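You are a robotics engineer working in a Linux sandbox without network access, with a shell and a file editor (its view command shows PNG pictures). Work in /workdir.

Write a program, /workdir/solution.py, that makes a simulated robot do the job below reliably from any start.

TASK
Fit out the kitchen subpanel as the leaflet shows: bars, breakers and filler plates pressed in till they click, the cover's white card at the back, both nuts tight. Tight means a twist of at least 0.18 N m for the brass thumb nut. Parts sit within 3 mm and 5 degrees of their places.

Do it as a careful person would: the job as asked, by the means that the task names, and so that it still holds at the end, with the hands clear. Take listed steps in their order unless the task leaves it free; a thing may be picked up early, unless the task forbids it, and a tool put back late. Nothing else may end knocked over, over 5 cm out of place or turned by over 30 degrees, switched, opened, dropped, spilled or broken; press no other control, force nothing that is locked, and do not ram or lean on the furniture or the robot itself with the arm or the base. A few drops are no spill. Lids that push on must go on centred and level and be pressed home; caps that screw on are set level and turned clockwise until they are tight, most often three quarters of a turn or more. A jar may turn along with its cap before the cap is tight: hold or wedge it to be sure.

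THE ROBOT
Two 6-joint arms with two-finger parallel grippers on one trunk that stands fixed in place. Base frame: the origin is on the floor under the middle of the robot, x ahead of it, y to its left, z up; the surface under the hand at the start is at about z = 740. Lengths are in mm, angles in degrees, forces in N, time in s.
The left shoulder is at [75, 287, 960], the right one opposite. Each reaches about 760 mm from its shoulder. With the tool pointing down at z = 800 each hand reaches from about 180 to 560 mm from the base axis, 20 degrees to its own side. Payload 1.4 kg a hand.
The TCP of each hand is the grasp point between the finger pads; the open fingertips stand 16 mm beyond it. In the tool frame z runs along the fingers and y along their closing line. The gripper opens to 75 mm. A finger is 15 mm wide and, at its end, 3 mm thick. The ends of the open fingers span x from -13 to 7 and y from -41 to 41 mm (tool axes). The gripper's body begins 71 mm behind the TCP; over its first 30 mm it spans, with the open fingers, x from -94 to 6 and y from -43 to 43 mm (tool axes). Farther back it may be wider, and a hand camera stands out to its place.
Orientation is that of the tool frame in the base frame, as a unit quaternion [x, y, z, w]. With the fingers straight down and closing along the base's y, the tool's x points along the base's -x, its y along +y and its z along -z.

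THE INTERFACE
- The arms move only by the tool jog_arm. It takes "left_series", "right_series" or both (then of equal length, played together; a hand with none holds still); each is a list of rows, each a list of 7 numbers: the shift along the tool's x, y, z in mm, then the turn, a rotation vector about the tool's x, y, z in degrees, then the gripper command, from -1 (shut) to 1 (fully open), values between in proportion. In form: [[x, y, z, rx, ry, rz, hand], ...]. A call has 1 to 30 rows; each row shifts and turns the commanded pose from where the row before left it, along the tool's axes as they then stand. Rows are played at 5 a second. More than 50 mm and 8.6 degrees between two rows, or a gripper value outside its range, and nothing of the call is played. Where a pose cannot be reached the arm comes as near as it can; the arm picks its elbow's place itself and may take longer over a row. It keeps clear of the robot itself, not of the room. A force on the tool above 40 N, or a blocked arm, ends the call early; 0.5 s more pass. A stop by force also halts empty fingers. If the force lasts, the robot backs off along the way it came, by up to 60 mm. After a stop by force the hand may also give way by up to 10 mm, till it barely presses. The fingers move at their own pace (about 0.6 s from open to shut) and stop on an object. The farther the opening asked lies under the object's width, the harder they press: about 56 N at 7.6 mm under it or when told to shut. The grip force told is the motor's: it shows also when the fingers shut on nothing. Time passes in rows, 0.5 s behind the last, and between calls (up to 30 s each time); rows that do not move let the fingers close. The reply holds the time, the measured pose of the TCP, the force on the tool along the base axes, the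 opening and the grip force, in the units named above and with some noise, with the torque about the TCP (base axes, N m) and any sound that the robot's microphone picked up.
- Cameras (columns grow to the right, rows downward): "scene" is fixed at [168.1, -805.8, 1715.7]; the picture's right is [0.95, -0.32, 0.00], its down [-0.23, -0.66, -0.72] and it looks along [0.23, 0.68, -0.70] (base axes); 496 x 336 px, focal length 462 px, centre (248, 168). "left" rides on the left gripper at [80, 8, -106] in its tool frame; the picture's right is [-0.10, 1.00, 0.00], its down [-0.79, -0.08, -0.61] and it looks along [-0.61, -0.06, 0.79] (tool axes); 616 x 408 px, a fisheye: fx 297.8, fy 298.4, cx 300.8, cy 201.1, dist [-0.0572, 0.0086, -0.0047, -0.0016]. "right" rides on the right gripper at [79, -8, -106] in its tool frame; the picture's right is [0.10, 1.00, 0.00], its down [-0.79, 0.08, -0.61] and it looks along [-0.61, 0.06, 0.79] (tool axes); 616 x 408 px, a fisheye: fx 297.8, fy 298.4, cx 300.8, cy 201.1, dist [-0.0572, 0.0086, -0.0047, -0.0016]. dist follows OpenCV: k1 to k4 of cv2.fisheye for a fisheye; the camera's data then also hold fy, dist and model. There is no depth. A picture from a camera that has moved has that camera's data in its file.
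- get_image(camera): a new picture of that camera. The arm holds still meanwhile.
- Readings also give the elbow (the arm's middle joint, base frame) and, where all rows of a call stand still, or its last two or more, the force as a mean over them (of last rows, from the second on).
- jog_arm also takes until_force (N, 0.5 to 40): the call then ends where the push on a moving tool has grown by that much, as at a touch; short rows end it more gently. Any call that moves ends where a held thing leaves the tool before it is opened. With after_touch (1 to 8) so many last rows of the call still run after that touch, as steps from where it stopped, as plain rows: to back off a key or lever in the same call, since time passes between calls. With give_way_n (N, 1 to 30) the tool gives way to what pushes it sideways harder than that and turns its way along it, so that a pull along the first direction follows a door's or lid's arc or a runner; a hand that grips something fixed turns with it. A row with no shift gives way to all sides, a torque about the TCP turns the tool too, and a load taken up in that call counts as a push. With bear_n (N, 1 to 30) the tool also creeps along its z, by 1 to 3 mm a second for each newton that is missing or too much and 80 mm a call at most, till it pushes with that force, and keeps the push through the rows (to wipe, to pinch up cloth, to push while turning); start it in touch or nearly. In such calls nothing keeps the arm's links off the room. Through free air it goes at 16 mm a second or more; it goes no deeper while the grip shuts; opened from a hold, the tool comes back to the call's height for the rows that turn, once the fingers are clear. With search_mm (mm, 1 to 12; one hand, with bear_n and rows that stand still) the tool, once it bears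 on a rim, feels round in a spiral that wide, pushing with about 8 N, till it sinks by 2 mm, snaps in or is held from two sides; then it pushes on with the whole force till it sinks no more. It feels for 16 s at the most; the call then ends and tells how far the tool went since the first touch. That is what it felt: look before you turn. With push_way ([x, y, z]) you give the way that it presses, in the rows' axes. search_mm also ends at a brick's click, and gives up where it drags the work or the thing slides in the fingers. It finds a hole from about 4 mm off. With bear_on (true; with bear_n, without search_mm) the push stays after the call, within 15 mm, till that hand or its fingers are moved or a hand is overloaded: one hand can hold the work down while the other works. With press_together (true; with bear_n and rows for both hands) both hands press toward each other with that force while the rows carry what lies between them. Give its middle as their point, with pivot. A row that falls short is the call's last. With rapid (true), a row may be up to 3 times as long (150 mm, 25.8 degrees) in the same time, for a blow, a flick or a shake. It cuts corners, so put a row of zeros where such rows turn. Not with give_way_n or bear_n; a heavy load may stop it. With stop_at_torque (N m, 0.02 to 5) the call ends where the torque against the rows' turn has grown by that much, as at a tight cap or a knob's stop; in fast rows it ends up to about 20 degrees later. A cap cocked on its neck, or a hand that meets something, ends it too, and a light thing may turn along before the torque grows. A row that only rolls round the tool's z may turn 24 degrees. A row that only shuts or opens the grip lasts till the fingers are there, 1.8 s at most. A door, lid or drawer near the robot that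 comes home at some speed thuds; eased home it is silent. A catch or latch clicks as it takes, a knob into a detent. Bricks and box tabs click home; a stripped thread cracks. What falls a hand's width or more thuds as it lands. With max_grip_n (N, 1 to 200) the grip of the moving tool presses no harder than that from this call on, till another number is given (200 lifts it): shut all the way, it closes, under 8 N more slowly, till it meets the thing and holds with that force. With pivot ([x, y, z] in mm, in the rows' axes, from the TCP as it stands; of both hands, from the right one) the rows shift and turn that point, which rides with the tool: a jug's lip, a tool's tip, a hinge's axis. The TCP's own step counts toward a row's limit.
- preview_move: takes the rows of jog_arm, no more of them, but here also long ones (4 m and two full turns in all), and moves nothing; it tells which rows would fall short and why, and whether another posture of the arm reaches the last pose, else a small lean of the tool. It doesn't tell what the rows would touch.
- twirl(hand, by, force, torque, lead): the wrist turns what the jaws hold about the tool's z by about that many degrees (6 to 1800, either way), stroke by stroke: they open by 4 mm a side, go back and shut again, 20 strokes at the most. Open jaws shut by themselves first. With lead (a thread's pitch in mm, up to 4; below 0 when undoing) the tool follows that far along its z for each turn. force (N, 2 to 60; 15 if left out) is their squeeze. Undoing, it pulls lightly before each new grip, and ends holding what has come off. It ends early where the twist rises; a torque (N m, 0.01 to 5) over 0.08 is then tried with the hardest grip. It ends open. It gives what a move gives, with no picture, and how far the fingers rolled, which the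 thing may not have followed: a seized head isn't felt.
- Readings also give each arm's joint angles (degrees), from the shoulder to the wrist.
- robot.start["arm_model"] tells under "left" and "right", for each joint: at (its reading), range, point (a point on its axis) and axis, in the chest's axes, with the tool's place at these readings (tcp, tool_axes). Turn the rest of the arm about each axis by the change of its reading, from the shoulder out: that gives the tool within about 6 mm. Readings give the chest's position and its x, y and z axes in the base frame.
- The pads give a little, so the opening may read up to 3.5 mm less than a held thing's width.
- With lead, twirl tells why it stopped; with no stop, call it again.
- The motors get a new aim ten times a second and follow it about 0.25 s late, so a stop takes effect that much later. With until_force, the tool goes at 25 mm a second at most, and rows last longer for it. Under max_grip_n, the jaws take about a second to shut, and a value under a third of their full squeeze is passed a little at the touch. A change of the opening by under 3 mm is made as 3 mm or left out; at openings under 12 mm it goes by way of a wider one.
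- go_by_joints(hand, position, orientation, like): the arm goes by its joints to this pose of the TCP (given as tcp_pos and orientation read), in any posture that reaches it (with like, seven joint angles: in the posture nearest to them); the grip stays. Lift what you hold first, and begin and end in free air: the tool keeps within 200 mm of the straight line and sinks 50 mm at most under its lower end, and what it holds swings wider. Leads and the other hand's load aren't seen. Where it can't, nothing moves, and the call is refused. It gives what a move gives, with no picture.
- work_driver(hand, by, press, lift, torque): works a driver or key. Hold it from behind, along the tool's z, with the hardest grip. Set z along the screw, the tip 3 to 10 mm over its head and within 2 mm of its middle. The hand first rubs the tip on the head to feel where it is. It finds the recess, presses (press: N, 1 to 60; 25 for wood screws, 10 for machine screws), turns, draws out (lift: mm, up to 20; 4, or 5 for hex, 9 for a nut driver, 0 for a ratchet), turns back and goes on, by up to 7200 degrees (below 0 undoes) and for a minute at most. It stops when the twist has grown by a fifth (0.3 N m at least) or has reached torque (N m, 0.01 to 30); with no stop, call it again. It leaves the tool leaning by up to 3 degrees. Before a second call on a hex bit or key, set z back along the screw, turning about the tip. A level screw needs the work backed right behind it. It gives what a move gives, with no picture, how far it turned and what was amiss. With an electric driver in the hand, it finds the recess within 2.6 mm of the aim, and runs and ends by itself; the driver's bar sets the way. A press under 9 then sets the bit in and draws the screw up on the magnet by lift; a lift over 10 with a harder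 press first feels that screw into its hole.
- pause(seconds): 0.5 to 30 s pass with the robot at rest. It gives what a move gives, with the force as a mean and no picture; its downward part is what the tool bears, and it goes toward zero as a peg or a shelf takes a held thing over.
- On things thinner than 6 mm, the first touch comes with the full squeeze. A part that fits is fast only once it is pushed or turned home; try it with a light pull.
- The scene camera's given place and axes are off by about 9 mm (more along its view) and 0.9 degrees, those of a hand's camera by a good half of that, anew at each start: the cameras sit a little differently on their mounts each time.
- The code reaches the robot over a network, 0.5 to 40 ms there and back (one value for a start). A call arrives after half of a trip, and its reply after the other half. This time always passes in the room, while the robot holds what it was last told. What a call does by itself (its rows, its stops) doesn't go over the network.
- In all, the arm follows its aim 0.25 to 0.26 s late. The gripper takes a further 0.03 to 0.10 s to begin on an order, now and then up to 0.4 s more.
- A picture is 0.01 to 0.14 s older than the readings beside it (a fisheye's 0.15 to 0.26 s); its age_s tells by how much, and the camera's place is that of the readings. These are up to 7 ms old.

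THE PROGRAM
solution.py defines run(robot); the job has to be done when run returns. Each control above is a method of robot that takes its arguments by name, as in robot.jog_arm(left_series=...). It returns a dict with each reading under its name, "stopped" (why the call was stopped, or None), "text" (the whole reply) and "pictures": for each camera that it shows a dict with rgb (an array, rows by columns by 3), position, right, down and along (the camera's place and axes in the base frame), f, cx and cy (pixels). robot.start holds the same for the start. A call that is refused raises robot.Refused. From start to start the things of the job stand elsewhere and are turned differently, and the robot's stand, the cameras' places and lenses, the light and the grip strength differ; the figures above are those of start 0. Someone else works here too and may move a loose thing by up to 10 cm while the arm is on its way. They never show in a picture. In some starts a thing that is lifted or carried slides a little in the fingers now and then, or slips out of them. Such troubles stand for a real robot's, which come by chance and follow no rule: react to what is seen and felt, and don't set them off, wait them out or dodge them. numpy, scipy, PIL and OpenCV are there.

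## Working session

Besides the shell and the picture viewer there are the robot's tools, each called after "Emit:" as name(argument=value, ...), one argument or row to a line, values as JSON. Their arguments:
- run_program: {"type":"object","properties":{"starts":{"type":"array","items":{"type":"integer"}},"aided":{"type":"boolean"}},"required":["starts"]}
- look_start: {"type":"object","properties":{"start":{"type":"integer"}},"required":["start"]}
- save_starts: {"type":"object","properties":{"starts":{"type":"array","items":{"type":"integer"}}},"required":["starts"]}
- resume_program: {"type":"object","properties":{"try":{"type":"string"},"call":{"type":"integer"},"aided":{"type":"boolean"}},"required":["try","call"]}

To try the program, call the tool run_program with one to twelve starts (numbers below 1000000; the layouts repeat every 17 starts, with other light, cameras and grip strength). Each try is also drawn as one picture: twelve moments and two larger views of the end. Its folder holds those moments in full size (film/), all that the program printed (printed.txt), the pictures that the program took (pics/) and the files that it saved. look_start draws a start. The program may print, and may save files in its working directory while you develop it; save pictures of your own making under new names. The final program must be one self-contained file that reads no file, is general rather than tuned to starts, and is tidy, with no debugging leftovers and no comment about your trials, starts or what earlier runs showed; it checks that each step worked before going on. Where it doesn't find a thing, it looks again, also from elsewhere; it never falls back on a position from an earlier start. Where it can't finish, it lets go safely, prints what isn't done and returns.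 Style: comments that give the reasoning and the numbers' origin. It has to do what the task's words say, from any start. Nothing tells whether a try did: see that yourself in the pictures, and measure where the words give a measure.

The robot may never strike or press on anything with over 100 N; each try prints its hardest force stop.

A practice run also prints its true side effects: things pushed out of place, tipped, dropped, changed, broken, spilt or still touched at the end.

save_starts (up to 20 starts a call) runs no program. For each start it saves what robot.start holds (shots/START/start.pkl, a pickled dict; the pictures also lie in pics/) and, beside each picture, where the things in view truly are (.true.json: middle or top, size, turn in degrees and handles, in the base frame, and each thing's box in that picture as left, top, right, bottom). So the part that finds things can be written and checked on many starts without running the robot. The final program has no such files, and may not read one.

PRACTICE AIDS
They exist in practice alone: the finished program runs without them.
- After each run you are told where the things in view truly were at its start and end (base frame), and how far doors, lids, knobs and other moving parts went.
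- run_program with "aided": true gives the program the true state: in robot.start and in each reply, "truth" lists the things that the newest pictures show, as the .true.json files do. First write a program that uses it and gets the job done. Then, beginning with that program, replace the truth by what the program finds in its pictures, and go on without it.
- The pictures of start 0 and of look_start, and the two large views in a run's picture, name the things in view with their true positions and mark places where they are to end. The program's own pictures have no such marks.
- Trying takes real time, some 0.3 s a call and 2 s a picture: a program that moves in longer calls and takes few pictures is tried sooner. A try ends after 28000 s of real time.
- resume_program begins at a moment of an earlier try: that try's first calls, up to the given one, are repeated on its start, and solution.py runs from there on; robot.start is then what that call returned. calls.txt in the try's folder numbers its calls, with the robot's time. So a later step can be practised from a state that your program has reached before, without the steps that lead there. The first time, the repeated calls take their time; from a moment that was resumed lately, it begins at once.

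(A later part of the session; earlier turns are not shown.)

```bash
cd /workdir; wc -l src/*.py; cat tools/mk.sh tools/mkd.sh; cat src/[01]*.py
```

```text
   153 src/10_geometry.py
   100 src/20_shapes.py
   115 src/30_models.py
   225 src/40_vision.py
   170 src/45_search.py
   128 src/50_belief.py
   226 src/60_arm.py
   263 src/70_world.py
   288 src/80_plan.py
   207 src/85_handle.py
   252 src/90_job.py
  2127 total
#!/bin/bash
# concatenates the source modules into tools/sol.py
cat /workdir/src/[0-9]*.py > /workdir/tools/sol.py
#!/bin/bash
# solution.py = modules + dev tracing (+ extra files)
/workdir/tools/mk.sh; cat /workdir/tools/sol.py /workdir/tools/dev.py /workdir/tools/trace.py "$@" > /workdir/solution.py; python3 -c "exec(open('/workdir/solution.py').read())"
import collections
import functools
import itertools
import re

import cv2
import numpy as np
from scipy.spatial import ConvexHull
from scipy.spatial.transform import Rotation

# ---------------------------------------------------------------------------------------------
# Poses (4 x 4 matrices, mm and degrees; most helpers take stacks of them as well)
# ---------------------------------------------------------------------------------------------

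X, Y, Z = 0, 1, 2
TABLE = 740.0  # height of the bench top in the base frame, from the robot's description


def shift(x=0.0, y=0.0, z=0.0):
    x, y, z = np.broadcast_arrays(x, y, z)
    pose = np.tile(np.eye(4), x.shape + (1, 1))
    pose[..., 0, 3], pose[..., 1, 3], pose[..., 2, 3] = x, y, z
    return pose


def turn(axis, degrees):
    angle = np.radians(degrees)
    i, j = (axis + 1) % 3, (axis + 2) % 3
    pose = np.tile(np.eye(4), np.shape(angle) + (1, 1))
    pose[..., i, i] = pose[..., j, j] = np.cos(angle)
    pose[..., j, i] = np.sin(angle)
    pose[..., i, j] = -pose[..., j, i]
    return pose


def make_pose(rotation, position):
    pose = shift(*np.moveaxis(position, -1, 0))
    pose[..., :3, :3] = rotation
    return pose


def inverse(pose):
    result = pose.copy()
    result[..., :3, :3] = np.swapaxes(pose[..., :3, :3], -1, -2)
    result[..., :3, 3:] = -result[..., :3, :3] @ pose[..., :3, 3:]
    return result


def carry(pose, points):
    """Points of a frame (n x 3, or a single one) in the frame that the pose is given in."""
    points = np.asarray(points)
    if points.ndim == 1:
        return pose[..., :3, :3] @ points + pose[..., :3, 3]
    return points @ np.swapaxes(pose[..., :3, :3], -1, -2) + pose[..., None, :3, 3]


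def nudge(step, about=(0.0, 0.0, 0.0)):
    """The motion made of a shift step[:3] and a turn step[3:] (radians) round a point."""
    rotation = Rotation.from_rotvec(step[..., 3:].reshape(-1, 3)).as_matrix().reshape(*step.shape[:-1], 3, 3)
    return make_pose(rotation, step[..., :3] + about - rotation @ about)


def step_of(motion, about=(0.0, 0.0, 0.0)):
    """The inverse of nudge."""
    return np.r_[carry(motion, about) - about, Rotation.from_matrix(motion[:3, :3]).as_rotvec()]


def gap(a, b, about=(0.0, 0.0, 0.0)):
    """Distance (mm) and angle (degrees) between two poses, at a point of their frame."""
    step = step_of(inverse(a) @ b, about)
    return np.linalg.norm(step[:3]), np.degrees(np.linalg.norm(step[3:]))


def between(start, end, mm, degrees):
    """Poses on the straight way to the end, no farther apart than that."""
    count = int(max(np.divide(gap(start, end), (mm, degrees)))) + 1
    return list(start @ nudge(np.outer(np.arange(1, count + 1) / count, step_of(inverse(start) @ end))))


def twist_map(pose, about):
    """6 x 6 matrix that takes a small step in a frame's own axes to the same step round a base point."""
    rotation = pose[:3, :3]
    return np.block([[rotation, np.cross(pose[:3, 3] - about, rotation.T).T], [np.zeros((3, 3)), rotation]])


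def spread(mm, degrees):
    """Covariance of a step with these standard deviations (one number or one for each axis)."""
    return np.diag(np.r_[np.broadcast_to(mm, 3), np.radians(np.broadcast_to(degrees, 3))] ** 2)


def unit(vectors):
    return vectors / (np.linalg.norm(vectors, axis=-1, keepdims=True) + 1e-12)


def heading(vector):
    return np.degrees(np.arctan2(vector[..., 1], vector[..., 0]))


DOWN = turn(Y, 180)  # the tool pointing straight down and closing along the base's y

# ---------------------------------------------------------------------------------------------
# The arms' geometry, as robot.start["arm_model"] gives it (its third joint never moves)
# ---------------------------------------------------------------------------------------------

SIDES = {"left": 1, "right": -1}
JOINT_AXES = (Z, Y, Y, Y, X, Z)
LINKS = shift(*np.array([[0, 0, 0], [20, 0, 0], [0, 0, 264], [245, 0, 60], [0, 0, -74], [0, 0, 0]], float).T)
FLANGE = shift(-44, 0, -166.3) @ DOWN
STRETCHED = -76  # the elbow's angle when the arm is straight
JOINT_LOW = np.array([-140, -88, STRETCHED + 6, -178, -88, -118])
JOINT_HIGH = np.array([140, 118, 85, -2, 88, 118])


def arm_base(side):
    return shift(60, 300 * SIDES[side], 960)


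def joint_frames(base, angles):
    frames = []
    for link, axis, angle in zip(LINKS, JOINT_AXES, np.moveaxis(angles, -1, 0)):
        base = base @ link @ turn(axis, angle)
        frames.append(base)
    return frames


def tool_pose(base, angles):
    return joint_frames(base, angles)[-1] @ FLANGE


def joint_angles(base, tool, longest=np.inf):
    """Inverse kinematics with the elbow up; a pose out of reach gets a stretched elbow, or one of the longest span."""
    wrist = inverse(base) @ tool @ inverse(FLANGE)
    swing = heading(wrist[..., :3, 3])
    wrist = turn(Z, -swing) @ wrist
    pitch = np.arctan2(wrist[..., 0, 2], wrist[..., 2, 2])
    out, up = wrist[..., 0, 3] - 20 + 74 * np.sin(pitch), wrist[..., 2, 3] + 74 * np.cos(pitch)
    upper, fore, span = 264, np.hypot(245, 60), np.minimum(np.hypot(out, up), longest)
    shoulder = np.arctan2(out, up) - np.arccos(np.clip((upper**2 + span**2 - fore**2) / (2 * upper * span), -1, 1))
    elbow = np.arctan2(245, -60) - np.arccos(np.clip((upper**2 + fore**2 - span**2) / (2 * upper * fore), -1, 1))
    lean, roll = -np.arcsin(np.clip(wrist[..., 1, 2], -1, 1)), np.arctan2(wrist[..., 1, 0], wrist[..., 1, 1])
    return np.stack([swing, *np.degrees([shoulder, elbow, pitch - shoulder - elbow, lean, roll])], -1)


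def joint_room(angles):
    """Degrees left to the nearest joint limit. The elbow's count a third: nearly stretched, it gains little reach by them."""
    return np.minimum((angles - JOINT_LOW) / (1, 1, 3, 1, 1, 1), JOINT_HIGH - angles).min(-1)


def within_reach(base, tool):
    """The pose itself if the arm reaches it, else one nearby that it does (515 mm is the span at the elbow's limit)."""
    return tool_pose(base, np.clip(joint_angles(base, tool, 515), JOINT_LOW, JOINT_HIGH))
```

```bash
cd /workdir; cat src/2*.py src/3*.py
```

```text
# ---------------------------------------------------------------------------------------------
# Shapes: unions of convex solids, used for drawing expected edges and for clearance checks
# ---------------------------------------------------------------------------------------------

ANY, WOOD, PLY, BLACK, GREY, WHITE, STEEL, COPPER, BRASS, RED, GREEN, BLUE, YELLOW = range(13)


def box(material, *spans):
    """A box from three spans; a single number a stands for -a to a."""
    spans = [(-span, span) if np.isscalar(span) else span for span in spans]
    return material, np.array(list(itertools.product(*spans)), float)


def rod(material, x, y, radius, heights, sides=8):
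    angles = (np.arange(sides) + 0.5) * 2 * np.pi / sides
    radius = radius * 2 / (1 + np.cos(np.pi / sides))  # so that the polygon's mean radius is the circle's
    return material, np.array([(x + radius * np.cos(a), y + radius * np.sin(a), z) for z in heights for a in angles])


class Shape:
    """Solids' face planes, and points every few mm along those of their edges that lie on the outside."""

    def __init__(self, solids, pitch=2.0):
        self.solids = [corners for _, corners in solids]
        self.corners = np.vstack(self.solids)
        self.materials = np.array([material for material, _ in solids])
        planes, samples, first, self.faces = [], [], 0, []
        for material, corners in solids:
            hull = ConvexHull(corners)
            self.faces += [(material, corners[three], plane[:3]) for three, plane in zip(hull.simplices, hull.equations)]
            planes.append(np.unique(np.round(hull.equations, 5) + 0.0, axis=0))
            for face, corner in itertools.product(range(len(hull.simplices)), range(3)):
                other = hull.neighbors[face, corner]
                normals = hull.equations[[face, other], :3]
                if other > face and normals[0] @ normals[1] < 0.9999:
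                    a, b = np.delete(hull.simplices[face], corner)
                    length = np.linalg.norm(corners[a] - corners[b])
                    count = max(1, int(length / (pitch if length < 80 else 2 * pitch)))
                    samples += [(first + a, first + b, (k + 0.5) / count, *normals.ravel()) for k in range(count)]
            first += len(corners)
        self.planes = np.vstack(planes).astype(np.float32)
        self.plane_solid = np.repeat(np.arange(len(solids)), [len(p) for p in planes])
        self.first_plane = np.searchsorted(self.plane_solid, np.arange(len(solids)))
        samples = np.array(samples)
        self.ends, self.along = samples[:, :2].astype(int), samples[:, 2:3]
        starts, ends = self.corners[self.ends.T]
        points = starts + self.along * (ends - starts)
        outside = self.distance(points) > -0.03
        self.ends, self.along = self.ends[outside], self.along[outside]
        self.points, self.tangents = points[outside], unit(ends - starts)[outside]
        self.normals = samples[outside, 3:].reshape(-1, 2, 3)
        self.low, self.high = self.corners.min(0), self.corners.max(0)
        self.middle = (self.low + self.high) / 2
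        self.radius = np.linalg.norm(self.corners - self.middle, axis=1).max()

    def distance(self, points):
        """Signed distance of points from the shape (on the short side near its edges)."""
        heights = self.planes[:, :3] @ points.T.astype(np.float32) + self.planes[:, 3:]
        return np.maximum.reduceat(heights, self.first_plane).min(0)

    def cast(self, origin, rays):
        """Depth, material and normal where rays from one origin first meet the shape."""
        slope = self.planes[:, :3] @ rays.T.astype(np.float32)
        slope[slope == 0] = 1e-9
        depth = -(self.planes @ np.append(origin, 1).astype(np.float32))[:, None] / slope
        entry = np.where(slope < 0, depth, np.float32(-1e9))
        near = np.maximum.reduceat(entry, self.first_plane)
        far = np.minimum.reduceat(np.where(slope > 0, depth, np.float32(1e9)), self.first_plane)
        near[(near > far) | (near < 0)] = np.inf
        solid = near.argmin(0)
        face = np.where(self.plane_solid[:, None] == solid, entry, np.float32(-2e9)).argmax(0)
        return near.min(0), self.materials[solid], self.planes[face, :3]


class Body:
    """A shape at a pose."""

    def __init__(self, shape, pose):
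        self.shape, self.pose = shape, pose


def cast(origin, rays, bodies):
    """Depth, index of the body, material and normal of the first hit of each ray."""
    depth, index = np.full(len(rays), 1e6), np.full(len(rays), -1)
    material, normal = np.full(len(rays), ANY), np.zeros((len(rays), 3))
    for number, body in enumerate(bodies):
        pose = body.pose
        middle = carry(pose, body.shape.middle) - origin
        tangent = middle @ middle - body.shape.radius**2
        near = np.arange(len(rays)) if tangent < 0 else np.flatnonzero(rays @ middle > np.sqrt(tangent))
        for first in range(0, len(near), 3000):  # in batches, which keeps the arrays small
            some = near[first:first + 3000]
            hit, stuff, facing = body.shape.cast(carry(inverse(pose), origin), rays[some] @ pose[:3, :3])
            nearer = hit < depth[some]
            some = some[nearer]
            depth[some], index[some], material[some] = hit[nearer], number, stuff[nearer]
            normal[some] = facing[nearer] @ pose[:3, :3].T
    return depth, index, material, normal


# The kit's parts, measured in hand-camera pictures. Each frame has z up from the foot; in the
# enclosure and the cover x runs from slot 1 to slot 10 and y points to the back (the bus side).

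SLOT_PITCH = 19.0
STUD = np.array([112.0, 80.0])  # one stud stands here, the other opposite
RIM = 55.5  # height of the enclosure's wall
BOARD = 9.0  # thickness of the carrier's board


def enclosure_solids():
    solids = [box(GREY, 135, 105, (0, 2)), box(BLACK, 98.3, 39.5, (1, 8.5)), box(COPPER, 94.5, (16, 34.5), (3, 9.3))]
    for k in (-1, 1):
        solids += [
            box(GREY, 135, (103 * k, 105 * k), (0, RIM)),
            box(GREY, (133 * k, 135 * k), 105, (0, RIM)),
            box(ANY, 135.02, (104.9 * k, 105.02 * k), (0.02, RIM - 0.02)),  # outside, the walls mirror the bench
            box(ANY, (134.9 * k, 135.02 * k), 105.02, (0.02, RIM - 0.02)),
            box(GREY, (100 * k, 134 * k), (68.5 * k, 104 * k), (RIM - 3, RIM)),
            box(BLACK, 98.5, (39.7 * k, 43.3 * k), (1, 14.5)),
            rod(GREEN, 40 * k, -66, 1.8, (1, 9.7)),
            rod(WHITE, 56 * k, 66, 1.8, (1, 9.7)),
            rod(STEEL, *(STUD * k), 3, (RIM - 1, 71)),
        ]
    stabs = (np.arange(10) - 4.5) * SLOT_PITCH
    return solids + [box(COPPER, (x - 0.8, x + 0.8), (18.4, 32), (4, 17.7)) for x in stabs]


def cover_solids():
    sheet = (0, 2.5)
    solids = [box(WHITE, 95.2, (34.2, 83), (1, 2.6)), box(YELLOW, (-10, 70), (-87, -53), (1, 2.6))]
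    for k in (-1, 1):
        solids += [
            box(GREY, 139, (22 * k, 109 * k), sheet),
            box(GREY, (95.3 * k, 139 * k), 109, sheet),
            rod(BLACK, 120 * k, 0, 8.6, (1, 23), 16),
            rod(BLACK, 120 * k, 0, 10.6, (22, 26), 16),
            rod(ANY, *(STUD * k), 4, (-0.05, 2.55), 12),  # a hole, drawn as a patch of unknown colour
        ]
    return solids


def breaker_solids(colour, poles):
    half = poles * SLOT_PITCH / 2 - 0.7
    solids = [
        box(BLACK, half, 38, (0, 43.8)),
        box(colour, half + 0.05, 20.9, (43, 57.6)),
        box(colour, half - 3.2, (3.3, 10.7), (57, 67)),
    ]
    for x in (np.arange(poles) - (poles - 1) / 2) * SLOT_PITCH:
        solids += [rod(BRASS, x, -29.2, 3.7, (43, 44.8)), box(BRASS, (x - 3.8, x + 3.8), (-38.1, -37), (25, 36.6))]
    return solids


def bar_solids(colour, metal, hole, screws=0):
    return [
        box(colour, hole + 7, 8, (0, 7.6)),
        box(colour, hole - 8.1, 7.75, (1, 13.4)),
        box(metal, hole - 10.2, 6.1, (12, 23.5)),
        *[rod(ANY, k * hole, 0, 2.65, (-0.05, 7.65)) for k in (-1, 1)],
        *[rod(STEEL, (hole - 10.6) * (2 * k + 1 - screws) / screws, 0, 2.5, (23, 28.5), 6) for k in range(screws)],
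    ]


def filler_solids():
    return [box(WHITE, 8.8, 24.4, (7, 15)), box(WHITE, 8, 21, (0, 8))]


def nut_solids():
    return [rod(BRASS, 0, 0, 8.5, (0, 7), 16), rod(BRASS, 0, 0, 12.6, (6, 16), 24), rod(BLACK, 0, 0, 2.9, (-0.05, 16.05))]


CELLS = np.array([(-95, 88), (-95, 20), (-95, -35), (-95, -90), (15, 98), (15, 45), (15, -8)])  # the carrier's, for breakers


def carrier_solids():
    solids = [box(PLY, 155, 125, (0, BOARD))]
    for (x, y), half in zip(CELLS, [21.5] + 6 * [12]):
        solids += [box(PLY, (x - 25, x + 25), (rib - 1.5, rib + 1.5), (1, 17)) for rib in (y - half, y + half)]
    return solids


def leaflet_solids():
    """An A3 card that leans back over its flat foot."""
    return [(WHITE, carry(turn(Y, 27.5), box(WHITE, (0, 2), 210, (0, 297))[1])), box(WHITE, (2, 140), 210, (-1, 1))]


# A finger's cross-sections in the tool frame (z, x from, x to, y from, y to; y from its pad),
# measured in side views of one hand by the other: a wedge whose back slopes away from the camera.
FINGER = np.array([
    [15.3, -4.8, 6.0, 0, 2.75], [0.3, -18.2, 6.15, 0, 5.3], [-11.4, -28.5, 6.3, 0.7, 7.25],
    [-29.7, -44.9, 6.45, 1.9, 14.65], [-45, -58.5, 6.6, 2.8, 20.8], [-52, -94, 6.6, 4, 23], [-71, -94, 6.6, 4, 23],
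])
FINGER_TIP = FINGER[0, 0]


def finger_solids(sign):
    rings = [[(x, sign * y, row[0]) for x in row[1:3] for y in row[3:]] for row in FINGER]
    return [(BLACK, np.array(a + b)) for a, b in zip(rings, rings[1:])]


FINGERS = {sign: Shape(finger_solids(sign), 3.0) for sign in (-1, 1)}
PALM = Shape([
    box(BLACK, (-94, 6), 43, (-101, -71)),
    rod(BLACK, -44, 0, 30, (-200, -100)),
    box(BLACK, (-15, 70), 14, (-135, -115)),  # the camera's stalk
    box(BLACK, (70, 98), 20, (-138, -116)),  # its body
    box(BLACK, (72, 88), 16, (-116, -102)),  # its lens
], 8.0)
SHOULDER_PLATE = Shape([box(BLACK, (-50, 174), 434, (790, 852))])  # the trunk's top, which both arms stand on


def finger_poses(opening):
    return [(FINGERS[sign], shift(y=sign * opening / 2)) for sign in (-1, 1)]
```

```bash
cd /workdir; cat src/40*.py src/45*.py
```

```text
# ---------------------------------------------------------------------------------------------
# Pictures
# ---------------------------------------------------------------------------------------------

# A colour is told by ln(red / green), ln(blue / green) and ln(brightness), less the bench top's,
# which takes out the camera's tint and exposure. These are the materials' means, measured so.
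COLOURS = np.array([
    [0, 0, 0], [0, 0, -0.05], [-0.04, 0.06, 0.05], [-0.05, 0.17, -1.1], [-0.11, 0.23, -0.28], [-0.09, 0.19, 0.17],
    [-0.06, 0.16, -0.25], [0.4, -0.15, -0.65], [0.12, -0.38, -0.38], [0.75, 0.12, -0.72], [-0.55, -0.23, -0.76],
    [-0.4, 0.66, -0.55], [0.06, -0.9, -0.38],
])
IN_SHADE = np.array([{WHITE: GREY, GREY: BLACK, STEEL: BLACK}.get(stuff, stuff) for stuff in range(len(COLOURS))])
BENCH_COLOUR = np.array([0.13, -0.24, 5.0])  # its usual value, where the estimate starts
GRIPPER_OUTLINE = np.array([(110, 285), (500, 285), (500, 350), (450, 408), (160, 408), (110, 350)])  # in pixels


def colour_features(image):
    logs = np.log(image + 8)
    return np.dstack([logs[..., 0] - logs[..., 1], logs[..., 2] - logs[..., 1], logs.mean(-1)])


def material_scores(features):
    """Per pixel and material, the log likelihood less that of the likeliest material."""
    scores = np.zeros(features.shape[:2] + (len(COLOURS),), np.float32)
    warm = np.array([0.035, -0.05, -0.2])  # shade is lit by the wood, so it is darker and warmer
    for material in range(WOOD, len(COLOURS)):
        pale = np.append(COLOURS[material, :2] - COLOURS[GREY, :2], 0) * 0.2  # gloss and print wash a colour out
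        cover = np.diag([0.03, 0.03, 0.3]) ** 2 + np.outer(warm, warm) + np.outer(pale, pale)
        whiten = np.linalg.inv(np.linalg.cholesky(cover))
        off = cv2.transform(features, np.c_[whiten, -whiten @ COLOURS[material]].astype(np.float32))
        squares = cv2.transform(off * off, np.ones((1, 3), np.float32))
        scores[..., material] = np.log(np.linalg.det(whiten)) - 5 * np.log1p(squares / 7)  # Student's t
    scores[..., 1:] -= scores[..., 1:].max(-1, keepdims=True)
    return np.maximum(scores, -6).astype(np.float16)


class View:
    """One picture of a hand camera, with what the arm read when it was taken."""

    def __init__(self, picture, arm):
        self.arm, self.opening = arm, arm.opening
        axes = Rotation.from_matrix(np.array([picture["right"], picture["down"], picture["along"]]).T).as_matrix()
        self.read = make_pose(axes, picture["position"]) @ inverse(arm.given_mount)
        self.angles = joint_angles(arm.base, self.read)
        self.focal, self.centre = np.float32([[picture["f"], picture["fy"]], [picture["cx"], picture["cy"]]])
        self.lens = np.float32([*picture["dist"][::-1], 1])
        self.image = cv2.GaussianBlur(picture["rgb"].astype(np.float32), (0, 0), 0.6)
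        rows, columns = np.indices(self.image.shape[:2])
        clear = (np.hypot(columns - self.centre[0], rows - self.centre[1]) < 290).astype(np.uint8)  # the image circle
        cv2.fillPoly(clear, [GRIPPER_OUTLINE.astype(np.int32)], 0)
        self.clear = cv2.erode(clear, np.ones((7, 7), np.uint8), borderValue=0) > 0
        features = colour_features(self.image)
        arm.learn_bench_colour(features[self.clear][::7])
        self.scores = material_scores(features - arm.bench_colour.astype(np.float32))

    @property
    def pose(self):
        return self.arm.true_pose(self.read) @ self.arm.mount

    def grid(self):
        """Rays through every other pixel."""
        rows, columns = self.clear.shape
        return np.float32(self.rays(np.mgrid[0.5:columns:2, 0.5:rows:2].T.reshape(-1, 2)))

    def fingers(self):
        """The fingers in the camera's frame."""
        return [Body(shape, inverse(self.arm.mount) @ pose) for shape, pose in finger_poses(self.opening)]

    def project(self, points):
        """Pixels of points in the camera's frame (OpenCV's fisheye model)."""
        radius = np.hypot(points[..., 0], points[..., 1]) + 1e-9
        angle = np.minimum(np.arctan2(radius, points[..., 2]), 1.3)
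        return self.centre + self.focal * points[..., :2] * (angle * np.polyval(self.lens, angle**2) / radius)[..., None]

    def rays(self, pixels):
        flat = (pixels - self.centre) / self.focal
        angle = radius = np.linalg.norm(flat, axis=-1, keepdims=True) + 1e-9
        for _ in range(6):
            angle = np.minimum(radius / np.polyval(self.lens, angle**2), 1.3)
        return np.concatenate([flat / radius * np.sin(angle), np.cos(angle)], -1)

    def cells(self, pixels):
        """Row and column indices of pixels, kept inside the picture."""
        cells = np.clip(np.rint(pixels).astype(int), 0, np.array(self.clear.shape[::-1]) - 1)
        return cells[..., 1], cells[..., 0]


class Edges:
    """The points on a body's edges that a view should show, with the materials on either side.

    The body and the others, which hide it or lie behind it, are given in the camera's frame.
    """

    def __init__(self, view, body, others, most=400):
        shape, rotation = body.shape, body.pose[:3, :3]
        points = carry(body.pose, shape.points)
        facing = np.einsum("nki,ni->nk", shape.normals @ rotation.T, points) < 0
        smooth = facing.all(1) & (np.einsum("ni,ni->n", *shape.normals.transpose(1, 0, 2)) > 0.6)
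        pixels = view.project(points)
        chosen = np.flatnonzero(facing.any(1) & ~smooth & view.clear[view.cells(pixels)])
        chosen = np.random.default_rng(0).permutation(chosen)[: 2 * most]
        points, pixels, depth = points[chosen], pixels[chosen], np.linalg.norm(points[chosen], axis=1)
        run = view.project(points + shape.tangents[chosen] @ rotation.T) - pixels
        across = unit(run[:, ::-1] * (-1, 1))
        # Rays just beside the edge tell whether it shows; those 2 px off, whether another edge blurs it.
        beside = view.rays(pixels + np.array([-2.2, -0.4, 0.4, 2.2])[:, None, None] * across)
        hit, index, material, normal = (
            values.reshape(4, len(chosen), *values.shape[1:])
            for values in cast(np.zeros(3), beside.reshape(-1, 3), [body, *others])
        )
        alike = (material[1:] == material[:-1]) & (index[1:] == index[:-1])
        alike &= (np.sum(normal[1:] * normal[:-1], -1) > 0.6) | (index[1:] < 0)
        shown = ((index[1:3] == 0) & (np.abs(hit[1:3] - depth) < 4)).any(0) & (hit[1:3].min(0) > depth - 4)
        shown &= ~alike[1] | (np.abs(hit[1] - hit[2]) > 5)
        shown &= np.linalg.norm(run, axis=1) * depth / view.focal[0] > 0.3  # not seen end on
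        self.view, self.samples, self.pixels, self.across = view, chosen[shown], pixels[shown], across[shown]
        self.materials, self.depth, points = material[1:3, shown], depth[shown], points[shown]
        self.trust = np.where((alike[0] & alike[2])[shown], 1.0, 0.35)
        self.trust *= np.where(self.materials[0] == self.materials[1], 0.4, 1.0)  # told by shading alone
        self.line = np.unique(shape.ends[self.samples] @ (10000, 1), return_inverse=True)[1]
        # Pixels across the edge for each mm of shift and radian of turn round the body's middle.
        self.pull = np.stack([((view.project(points + 0.01 * axis) - self.pixels) * self.across).sum(1)
                              for axis in rotation.T], 1) / 0.01
        self.jacobian = np.hstack([self.pull, np.cross(shape.points[self.samples] - shape.middle, self.pull)])

    def scan(self, reach):
        """Offsets across the edges, every half pixel, how edge-like (0 to 1) each is, and its exact place."""
        offsets = np.arange(-reach - 1, reach + 1.1, 0.5)
        line = self.pixels[:, None] + offsets[:, None] * self.across[:, None]
        along = self.across[:, None, ::-1] * (-1, 1)
        colours = sum(cv2.remap(self.view.image, (line + k * along).astype(np.float32), None, cv2.INTER_LINEAR,
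                                borderMode=cv2.BORDER_REPLICATE) for k in (-1, 0, 1)) / 3
        slope = np.linalg.norm(colours[:, 2:] - colours[:, :-2], axis=2)
        before, slope, after = slope[:, :-2], slope[:, 1:-1], slope[:, 2:]
        offsets, line = offsets[2:-2], line[:, 2:-2]
        places = offsets + 0.25 * (before - after) / np.minimum(before - 2 * slope + after, -1e-6)
        strength = slope**2 / (slope**2 + 50) * ((slope >= before) & (slope > after))  # grain gives slopes up to 4
        sides = [self.view.cells(line + side * self.across[:, None]) for side in (-2, 2)]

        def fit(materials):
            return sum(np.float32(self.view.scores[(*cells, stuff[:, None])]) for cells, stuff in zip(sides, materials))

        shaded = np.where(self.depth < 220, IN_SHADE[self.materials], self.materials)  # so near, the hand's shadow may fall
        right, wrong = (np.maximum(fit(self.materials[::way]), fit(shaded[::way]) - 0.5) for way in (1, -1))
        strength *= np.exp(0.17 * right + 0.3 * np.clip(right - wrong, -3, 0))
        return offsets, strength, places


def search_step(jacobian, trust, offsets, strength, cover):
    """The step that lays the most edge points on edges, by sampling ever closer round the best."""
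    random = np.random.default_rng(1)
    root, weight = np.linalg.cholesky(cover), trust * min(0.5, 120 / trust.sum())
    pixels, centre, scatter = jacobian @ root, np.zeros(6), 1.4 * np.eye(6)
    for _ in range(7):
        blur = max(0.7, 0.25 * np.sqrt(np.mean(np.sum((pixels @ scatter) ** 2, 1))))
        table = blur_peaks(strength, blur)
        trials = centre + random.standard_normal((500, 6)) @ scatter.T
        trials[0] = centre
        columns = np.clip(np.rint((trials @ pixels.T - offsets[0]) * 2).astype(int), 0, len(offsets) - 1)
        worth = table[np.arange(len(trust)), columns] @ weight - 0.25 * np.sum(trials**2, 1)
        best = trials[np.argsort(-worth)[:20]]
        centre, scatter = best.mean(0), np.linalg.cholesky(1.5 * np.cov(best.T) + 1e-6 * np.eye(6))
    return root @ centre


def blur_peaks(strength, blur):
    """Each peak widened to a tent of its own height, falling to nothing over about 2.5 blurs."""
    table, fall = strength.copy(), np.exp(-0.35 / blur)
    for k in range(1, table.shape[1]):
        np.maximum(table[:, k], fall * table[:, k - 1], out=table[:, k])
        np.maximum(table[:, -k - 1], fall * table[:, -k], out=table[:, -k - 1])
    return table


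class Fit:
    """A body laid onto the edges of a picture, starting from a pose whose error has a known covariance.

    step is the correction in the body's frame; information and pull are the normal equations that
    the picture adds; match is the share of the expected edges that were found, and size their number.
    """

    def __init__(self, view, body, others, cover, sift=None):
        self.step, self.match, self.size = np.zeros(6), 0.0, 0.0
        self.information, self.pull = np.zeros((6, 6)), np.zeros(6)
        stiffness, doubt = np.linalg.inv(cover), cover
        for _ in range(4):
            edges = Edges(view, Body(body.shape, body.pose @ nudge(self.step, body.shape.middle)), others)
            if sift:
                edges.trust *= sift(edges)
            if edges.trust.sum() < 4:
                self.match = self.size = 0.0
                return
            scatter = np.sqrt(np.einsum("ni,ij,nj->n", edges.jacobian, doubt, edges.jacobian))
            offsets, strength, places = edges.scan(int(np.clip(3 * np.percentile(scatter, 80) + 2, 4, 26)))
            step = np.zeros(6)
            if np.percentile(scatter, 80) > 1.0:
                step = search_step(edges.jacobian, edges.trust, offsets, strength, doubt)
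            step = self.refine(edges, strength, places, step, stiffness)
            self.step = step_of(nudge(self.step) @ nudge(step))
            self.edges = edges
            if np.percentile(np.abs(edges.jacobian @ step), 90) < 1.0:
                break
            doubt = np.linalg.inv(stiffness + self.information / 30)
        self.surprise = self.step @ stiffness @ self.step

    def refine(self, edges, strength, places, step, stiffness):
        jacobian, rows = edges.jacobian, np.arange(len(strength))
        # The points of one edge share its error (0.2 px, and 0.2 mm in the model), so an edge counts as two.
        variance = 0.2**2 + (0.2 * edges.view.focal[0] / edges.depth) ** 2
        for width in (1.6, 1.2, 0.9, 0.7, 0.6, 0.6):
            off = places - (jacobian @ step)[:, None]
            nearest = (strength / (1 + (off / width / 1.5) ** 2)).argmax(1)
            found, off = strength[rows, nearest], off[rows, nearest]
            weight = edges.trust * found / (1 + (off / width) ** 2) ** 2
            weight /= 0.3**2 + variance * np.bincount(edges.line, weight)[edges.line] / 2
            self.information = jacobian.T @ (jacobian * weight[:, None])
            self.pull = jacobian.T @ (weight * off) + self.information @ (self.step + step)
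            step = np.linalg.solve(self.information + stiffness, self.pull) - self.step
        self.size = edges.trust.sum()
        self.match = edges.trust @ (found / (1 + (off / 1.2) ** 4)) / self.size
        self.off, self.weight = off, weight
        return step


# ---------------------------------------------------------------------------------------------
# Finding a thing anywhere: guess many poses, and keep the one whose colours explain the most
# ---------------------------------------------------------------------------------------------


@functools.cache
class Dots:
    """About so many points on a shape's outside. Small patches of a colour tell the most, so they get more."""

    WAYS = carry(turn(Z, 137.5 * np.arange(200)) @ turn(Y, np.degrees(np.arccos(np.linspace(1, -1, 200)))), (0, 0, 1))

    def __init__(self, shape, count):
        materials, corners, normals = (np.array(column) for column in zip(*shape.faces))
        areas = np.linalg.norm(np.cross(corners[:, 1] - corners[:, 0], corners[:, 2] - corners[:, 0]), axis=1) / 2
        face = np.searchsorted(np.cumsum(areas) / areas.sum(), (np.arange(12000) + 0.5) / 12000)
        points = np.einsum("nk,nki->ni", np.random.default_rng(0).dirichlet((1, 1, 1), len(face)), corners[face])
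        outside = (shape.distance(points + 0.02 * normals[face]) > 0) & (materials[face] != ANY)
        points, normals, materials = points[outside], normals[face[outside]], materials[face[outside]]
        # Of these many, take again and again the one that is farthest from all taken; it stands for those nearest to it.
        density = np.bincount(materials)[materials, None] ** -0.2
        places = np.float32(np.c_[np.c_[points, normals * shape.radius / np.sqrt(count) * 3] * density, 1000 * materials])
        kept, apart, nearest = [], np.full(len(places), np.inf), np.zeros(len(places), int)
        for number in range(count):
            kept.append(apart.argmax())
            squares = np.einsum("ni,ni->n", *[places - places[kept[-1]]] * 2)
            nearest[squares < apart], apart = number, np.minimum(apart, squares)
        share = np.bincount(nearest)
        middles = np.transpose([np.bincount(nearest, column) / share for column in points.T])
        middles -= normals[kept] * np.sum((middles - points[kept]) * normals[kept], 1, keepdims=True)
        self.points, self.normals, self.materials = np.float32(middles), np.float32(normals[kept]), materials[kept]
        self.areas, self.middle = np.float32(share * areas.sum() / len(face)), shape.middle
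        self.open = np.ones((len(self.WAYS), len(kept)), np.float32)  # for a camera 350 mm away in each of the ways
        for row, camera in zip(self.open, shape.middle + 350 * self.WAYS):
            front = np.sum((camera - self.points) * self.normals, 1) > 0
            rays = self.points[front] - camera
            row[front] = shape.cast(camera, unit(rays))[0] > np.linalg.norm(rays, axis=1) - 0.5

    def unhidden(self, cameras):
        """How far each dot is clear of the shape's other parts, for cameras at these places in its frame."""
        weights = np.maximum(np.float32(unit(cameras - self.middle) @ self.WAYS.T) - 0.965, 0)  # ways within 15 degrees
        used = weights.any(0)
        return cv2.gemm(weights[:, used] / weights.sum(1, keepdims=True), self.open[used], 1, None, 0)


class Evidence:
    """What a view shows of a kind of thing, beyond the bare wood and the bodies that are placed already."""

    POOR = -3.5  # all scores below this count alike: the pixel shows something else

    def __init__(self, view, bodies, kind):
        self.view, self.pose = view, view.pose
        rows, columns = view.clear.shape
        bodies = [Body(body.shape, inverse(self.pose) @ body.pose) for body in bodies] + view.fingers()
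        depth, index, material, _ = cast(np.zeros(3), view.grid, bodies)
        material[(index < 0) | (material == PLY)] = WOOD
        depth, material = (cv2.resize(np.float32(values).reshape(rows // 2, -1), (columns, rows), interpolation=cv2.INTER_NEAREST)
                           for values in (depth, material))
        self.depth, self.backdrop = view.clear * depth, np.full((rows, columns), self.POOR, np.float32)
        for stuff in (WOOD, PLY, *np.unique(material[::2, ::2]).astype(int)):
            near = cv2.dilate(np.uint8(material == (WOOD if stuff == PLY else stuff)), np.ones((3, 3), np.uint8)) > 0
            self.backdrop[near] = np.maximum(self.backdrop[near], view.scores[near, stuff])
        if not kind.large:  # patches of its colour that are far larger than the thing are floor or furniture
            window, open_ = [int(4 * kind.shape.radius * view.focal[0] / max(self.pose[Z, 3] - TABLE, 100))] * 2, self.depth > 150
            excess = np.maximum(view.scores[..., kind.key] - self.backdrop, 0) * open_
            self.backdrop += np.minimum(excess, 1.5 * cv2.blur(excess, window) / (cv2.blur(np.float32(open_), window) + 0.05))

    def gains(self, points, materials):
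        """How much better these materials at these points (camera frame) fit than the backdrop; which of them show."""
        rows, columns = self.view.cells(self.view.project(points))
        shown = self.depth[rows, columns] > np.sqrt(np.einsum("...i,...i", points, points)) - 4
        scores = np.maximum(np.float32(self.view.scores[rows, columns, materials]), self.POOR)
        return shown * (scores - self.backdrop[rows, columns]), shown

    def worth(self, poses, dots):
        """For each pose of a shape, the gains summed over the pixels that it covers, and their number."""
        poses = np.float32(inverse(self.pose) @ poses)
        points = carry(poses, dots.points)
        cameras = inverse(poses)[:, :3, 3]
        facing = np.maximum(cameras @ dots.normals.T - np.sum(dots.points * dots.normals, 1), 0)
        pixels = facing * dots.areas * dots.unhidden(cameras) * self.view.focal[0] ** 2
        pixels /= np.einsum("kni,kni->kn", points, points) ** 1.5
        gains, shown = self.gains(points, dots.materials)
        return np.array([(gains * pixels).sum(1), (shown * pixels).sum(1)])


def worth(evidence, poses, dots):
    return sum(piece.worth(poses, dots) for piece in evidence)


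def in_work_area(points):
    """Ahead of the robot's own table, and no farther from it than the leaflet stands."""
    return (points[..., X] > 170) & (points[..., X] < 900) & (np.abs(points[..., Y]) < 850)


def guesses(evidence, kind, floors, count=2000):
    """Poses at rest on one of these floors that put a spot of the kind's key colour on a pixel of that colour."""
    random, dots = np.random.default_rng(0), Dots(kind.shape, 400)
    spots, normals = dots.points[dots.materials == kind.key], dots.normals[dots.materials == kind.key]
    cameras, rays = [], []
    for piece in evidence:
        score = piece.view.scores[..., kind.key]
        rows, columns = np.nonzero((score > -1) & (score > piece.backdrop + 1) & (piece.depth > 0))
        rays.append(piece.view.rays(np.c_[columns, rows]) @ piece.pose[:3, :3].T)
        cameras.append(np.tile(piece.pose[:3, 3], (len(rows), 1)))
    cameras, rays = np.vstack(cameras), np.vstack(rays)
    usable = np.flatnonzero((rays[:, Z] < -0.2) & in_work_area(cameras + rays * (TABLE + 20 - cameras[:, Z:]) / rays[:, Z:]))
    if not len(usable):
        return np.zeros((0, 4, 4))
    pixel, spot, rest = (random.choice(among, 20 * count) for among in (usable, len(spots), len(kind.rests)))
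    cameras, rays, poses = cameras[pixel], rays[pixel], turn(Z, random.uniform(0, 360, 20 * count)) @ kind.rests[rest]
    spots, normals = (np.einsum("nij,nj->ni", poses[:, :3, :3], values[spot]) for values in (spots, normals))
    heights = spots[:, Z] + poses[:, Z, 3] + random.choice(floors, 20 * count)
    points = cameras + rays * ((heights - cameras[:, Z]) / rays[:, Z])[:, None]
    poses[:, :3, 3] = points - spots
    # The spot has to face the camera, and the other views should show its colour at that point too.
    agree = sum(piece.gains(carry(inverse(piece.pose), points), kind.key)[0] for piece in evidence)
    agree = np.where((np.sum(normals * rays, 1) < 0) & in_work_area(points), agree, -np.inf)
    return poses[np.argsort(-agree * random.uniform(0.3, 1, len(agree)))[:count]]


def climb(evidence, shape, pose, cover, dots=400, trials=80, rounds=6):
    """The pose that explains the most, within about this covariance, by sampling ever closer round the best."""
    random, root = np.random.default_rng(0), np.linalg.cholesky(cover)
    centre, scatter = np.zeros(6), np.eye(6)
    for _ in range(rounds):
        steps = centre + random.standard_normal((trials, 6)) @ scatter.T
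        gain, pixels = worth(evidence, pose @ nudge(steps @ root.T, shape.middle), Dots(shape, dots))
        best = steps[np.argsort(0.004 * pixels.mean() * np.sum(steps**2, 1) - gain)[: trials // 7]] - centre
        # Scatter is taken round the old centre, so that it stays wide along the way that it is going.
        centre, scatter = centre + best.mean(0), np.linalg.cholesky(0.8 * best.T @ best / len(best) + 0.2 * scatter @ scatter.T)
    return pose @ nudge(root @ centre, shape.middle)


def ranked(evidence, shape, poses, dots):
    """The poses and their gains, the best first."""
    gains = worth(evidence, np.array(poses), Dots(shape, dots))[0]
    return np.array(poses)[np.argsort(-gains)], -np.sort(-gains)


def unlike(kind, poses, most):
    """Indices of the first so many poses that differ clearly from all before them."""
    left, picked = np.arange(len(poses)), []
    while len(left) and len(picked) < most:
        picked.append(left[0])
        left = left[~kind.alike(poses[left], poses[left[0]])]
    return picked


def nearest_views(evidence, shape, pose, most=6):
    pixels = np.array([piece.worth(pose[None], Dots(shape, 120))[1, 0] for piece in evidence])
    return [evidence[k] for k in np.argsort(-pixels)[: np.clip(np.count_nonzero(pixels), 1, most)]]


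def candidates(evidence, kind, poses):
    """Breed from these poses; gives the few that explain nearly the most, with their gains."""
    random, shape, root = np.random.default_rng(0), kind.shape, np.linalg.cholesky(kind.slack)
    poses = ranked(evidence, shape, poses, 120)[0]
    for scale in (1.2, 1.0, 0.8, 0.6):
        parents = poses[unlike(kind, poses, 16)]
        poses = parents[:, None] @ nudge(random.standard_normal((len(parents), 24, 6)) @ root.T * scale, shape.middle)
        # A box looks much the same after a quarter or half turn, so the best is tried in all such ways.
        poses = ranked(evidence, shape, [*parents, *poses.reshape(-1, 4, 4), *parents[0] @ kind.turns], 120)[0]
    poses, gains = ranked(evidence, shape, poses[unlike(kind, poses, 8)], 400)
    poses = [climb(nearest_views(evidence, shape, pose), shape, pose, kind.slack / 2)
             for pose in poses[gains >= gains[0] - abs(gains[0]) / 3][:5]]
    best = ranked(evidence, shape, poses, 1200)[0][0]
    poses, gains = ranked(evidence, shape, [*poses, *best @ kind.turns], 1200)
    return [(poses[k], gains[k]) for k in unlike(kind, poses, 5) if gains[k] >= gains[0] - abs(gains[0]) / 7]
```

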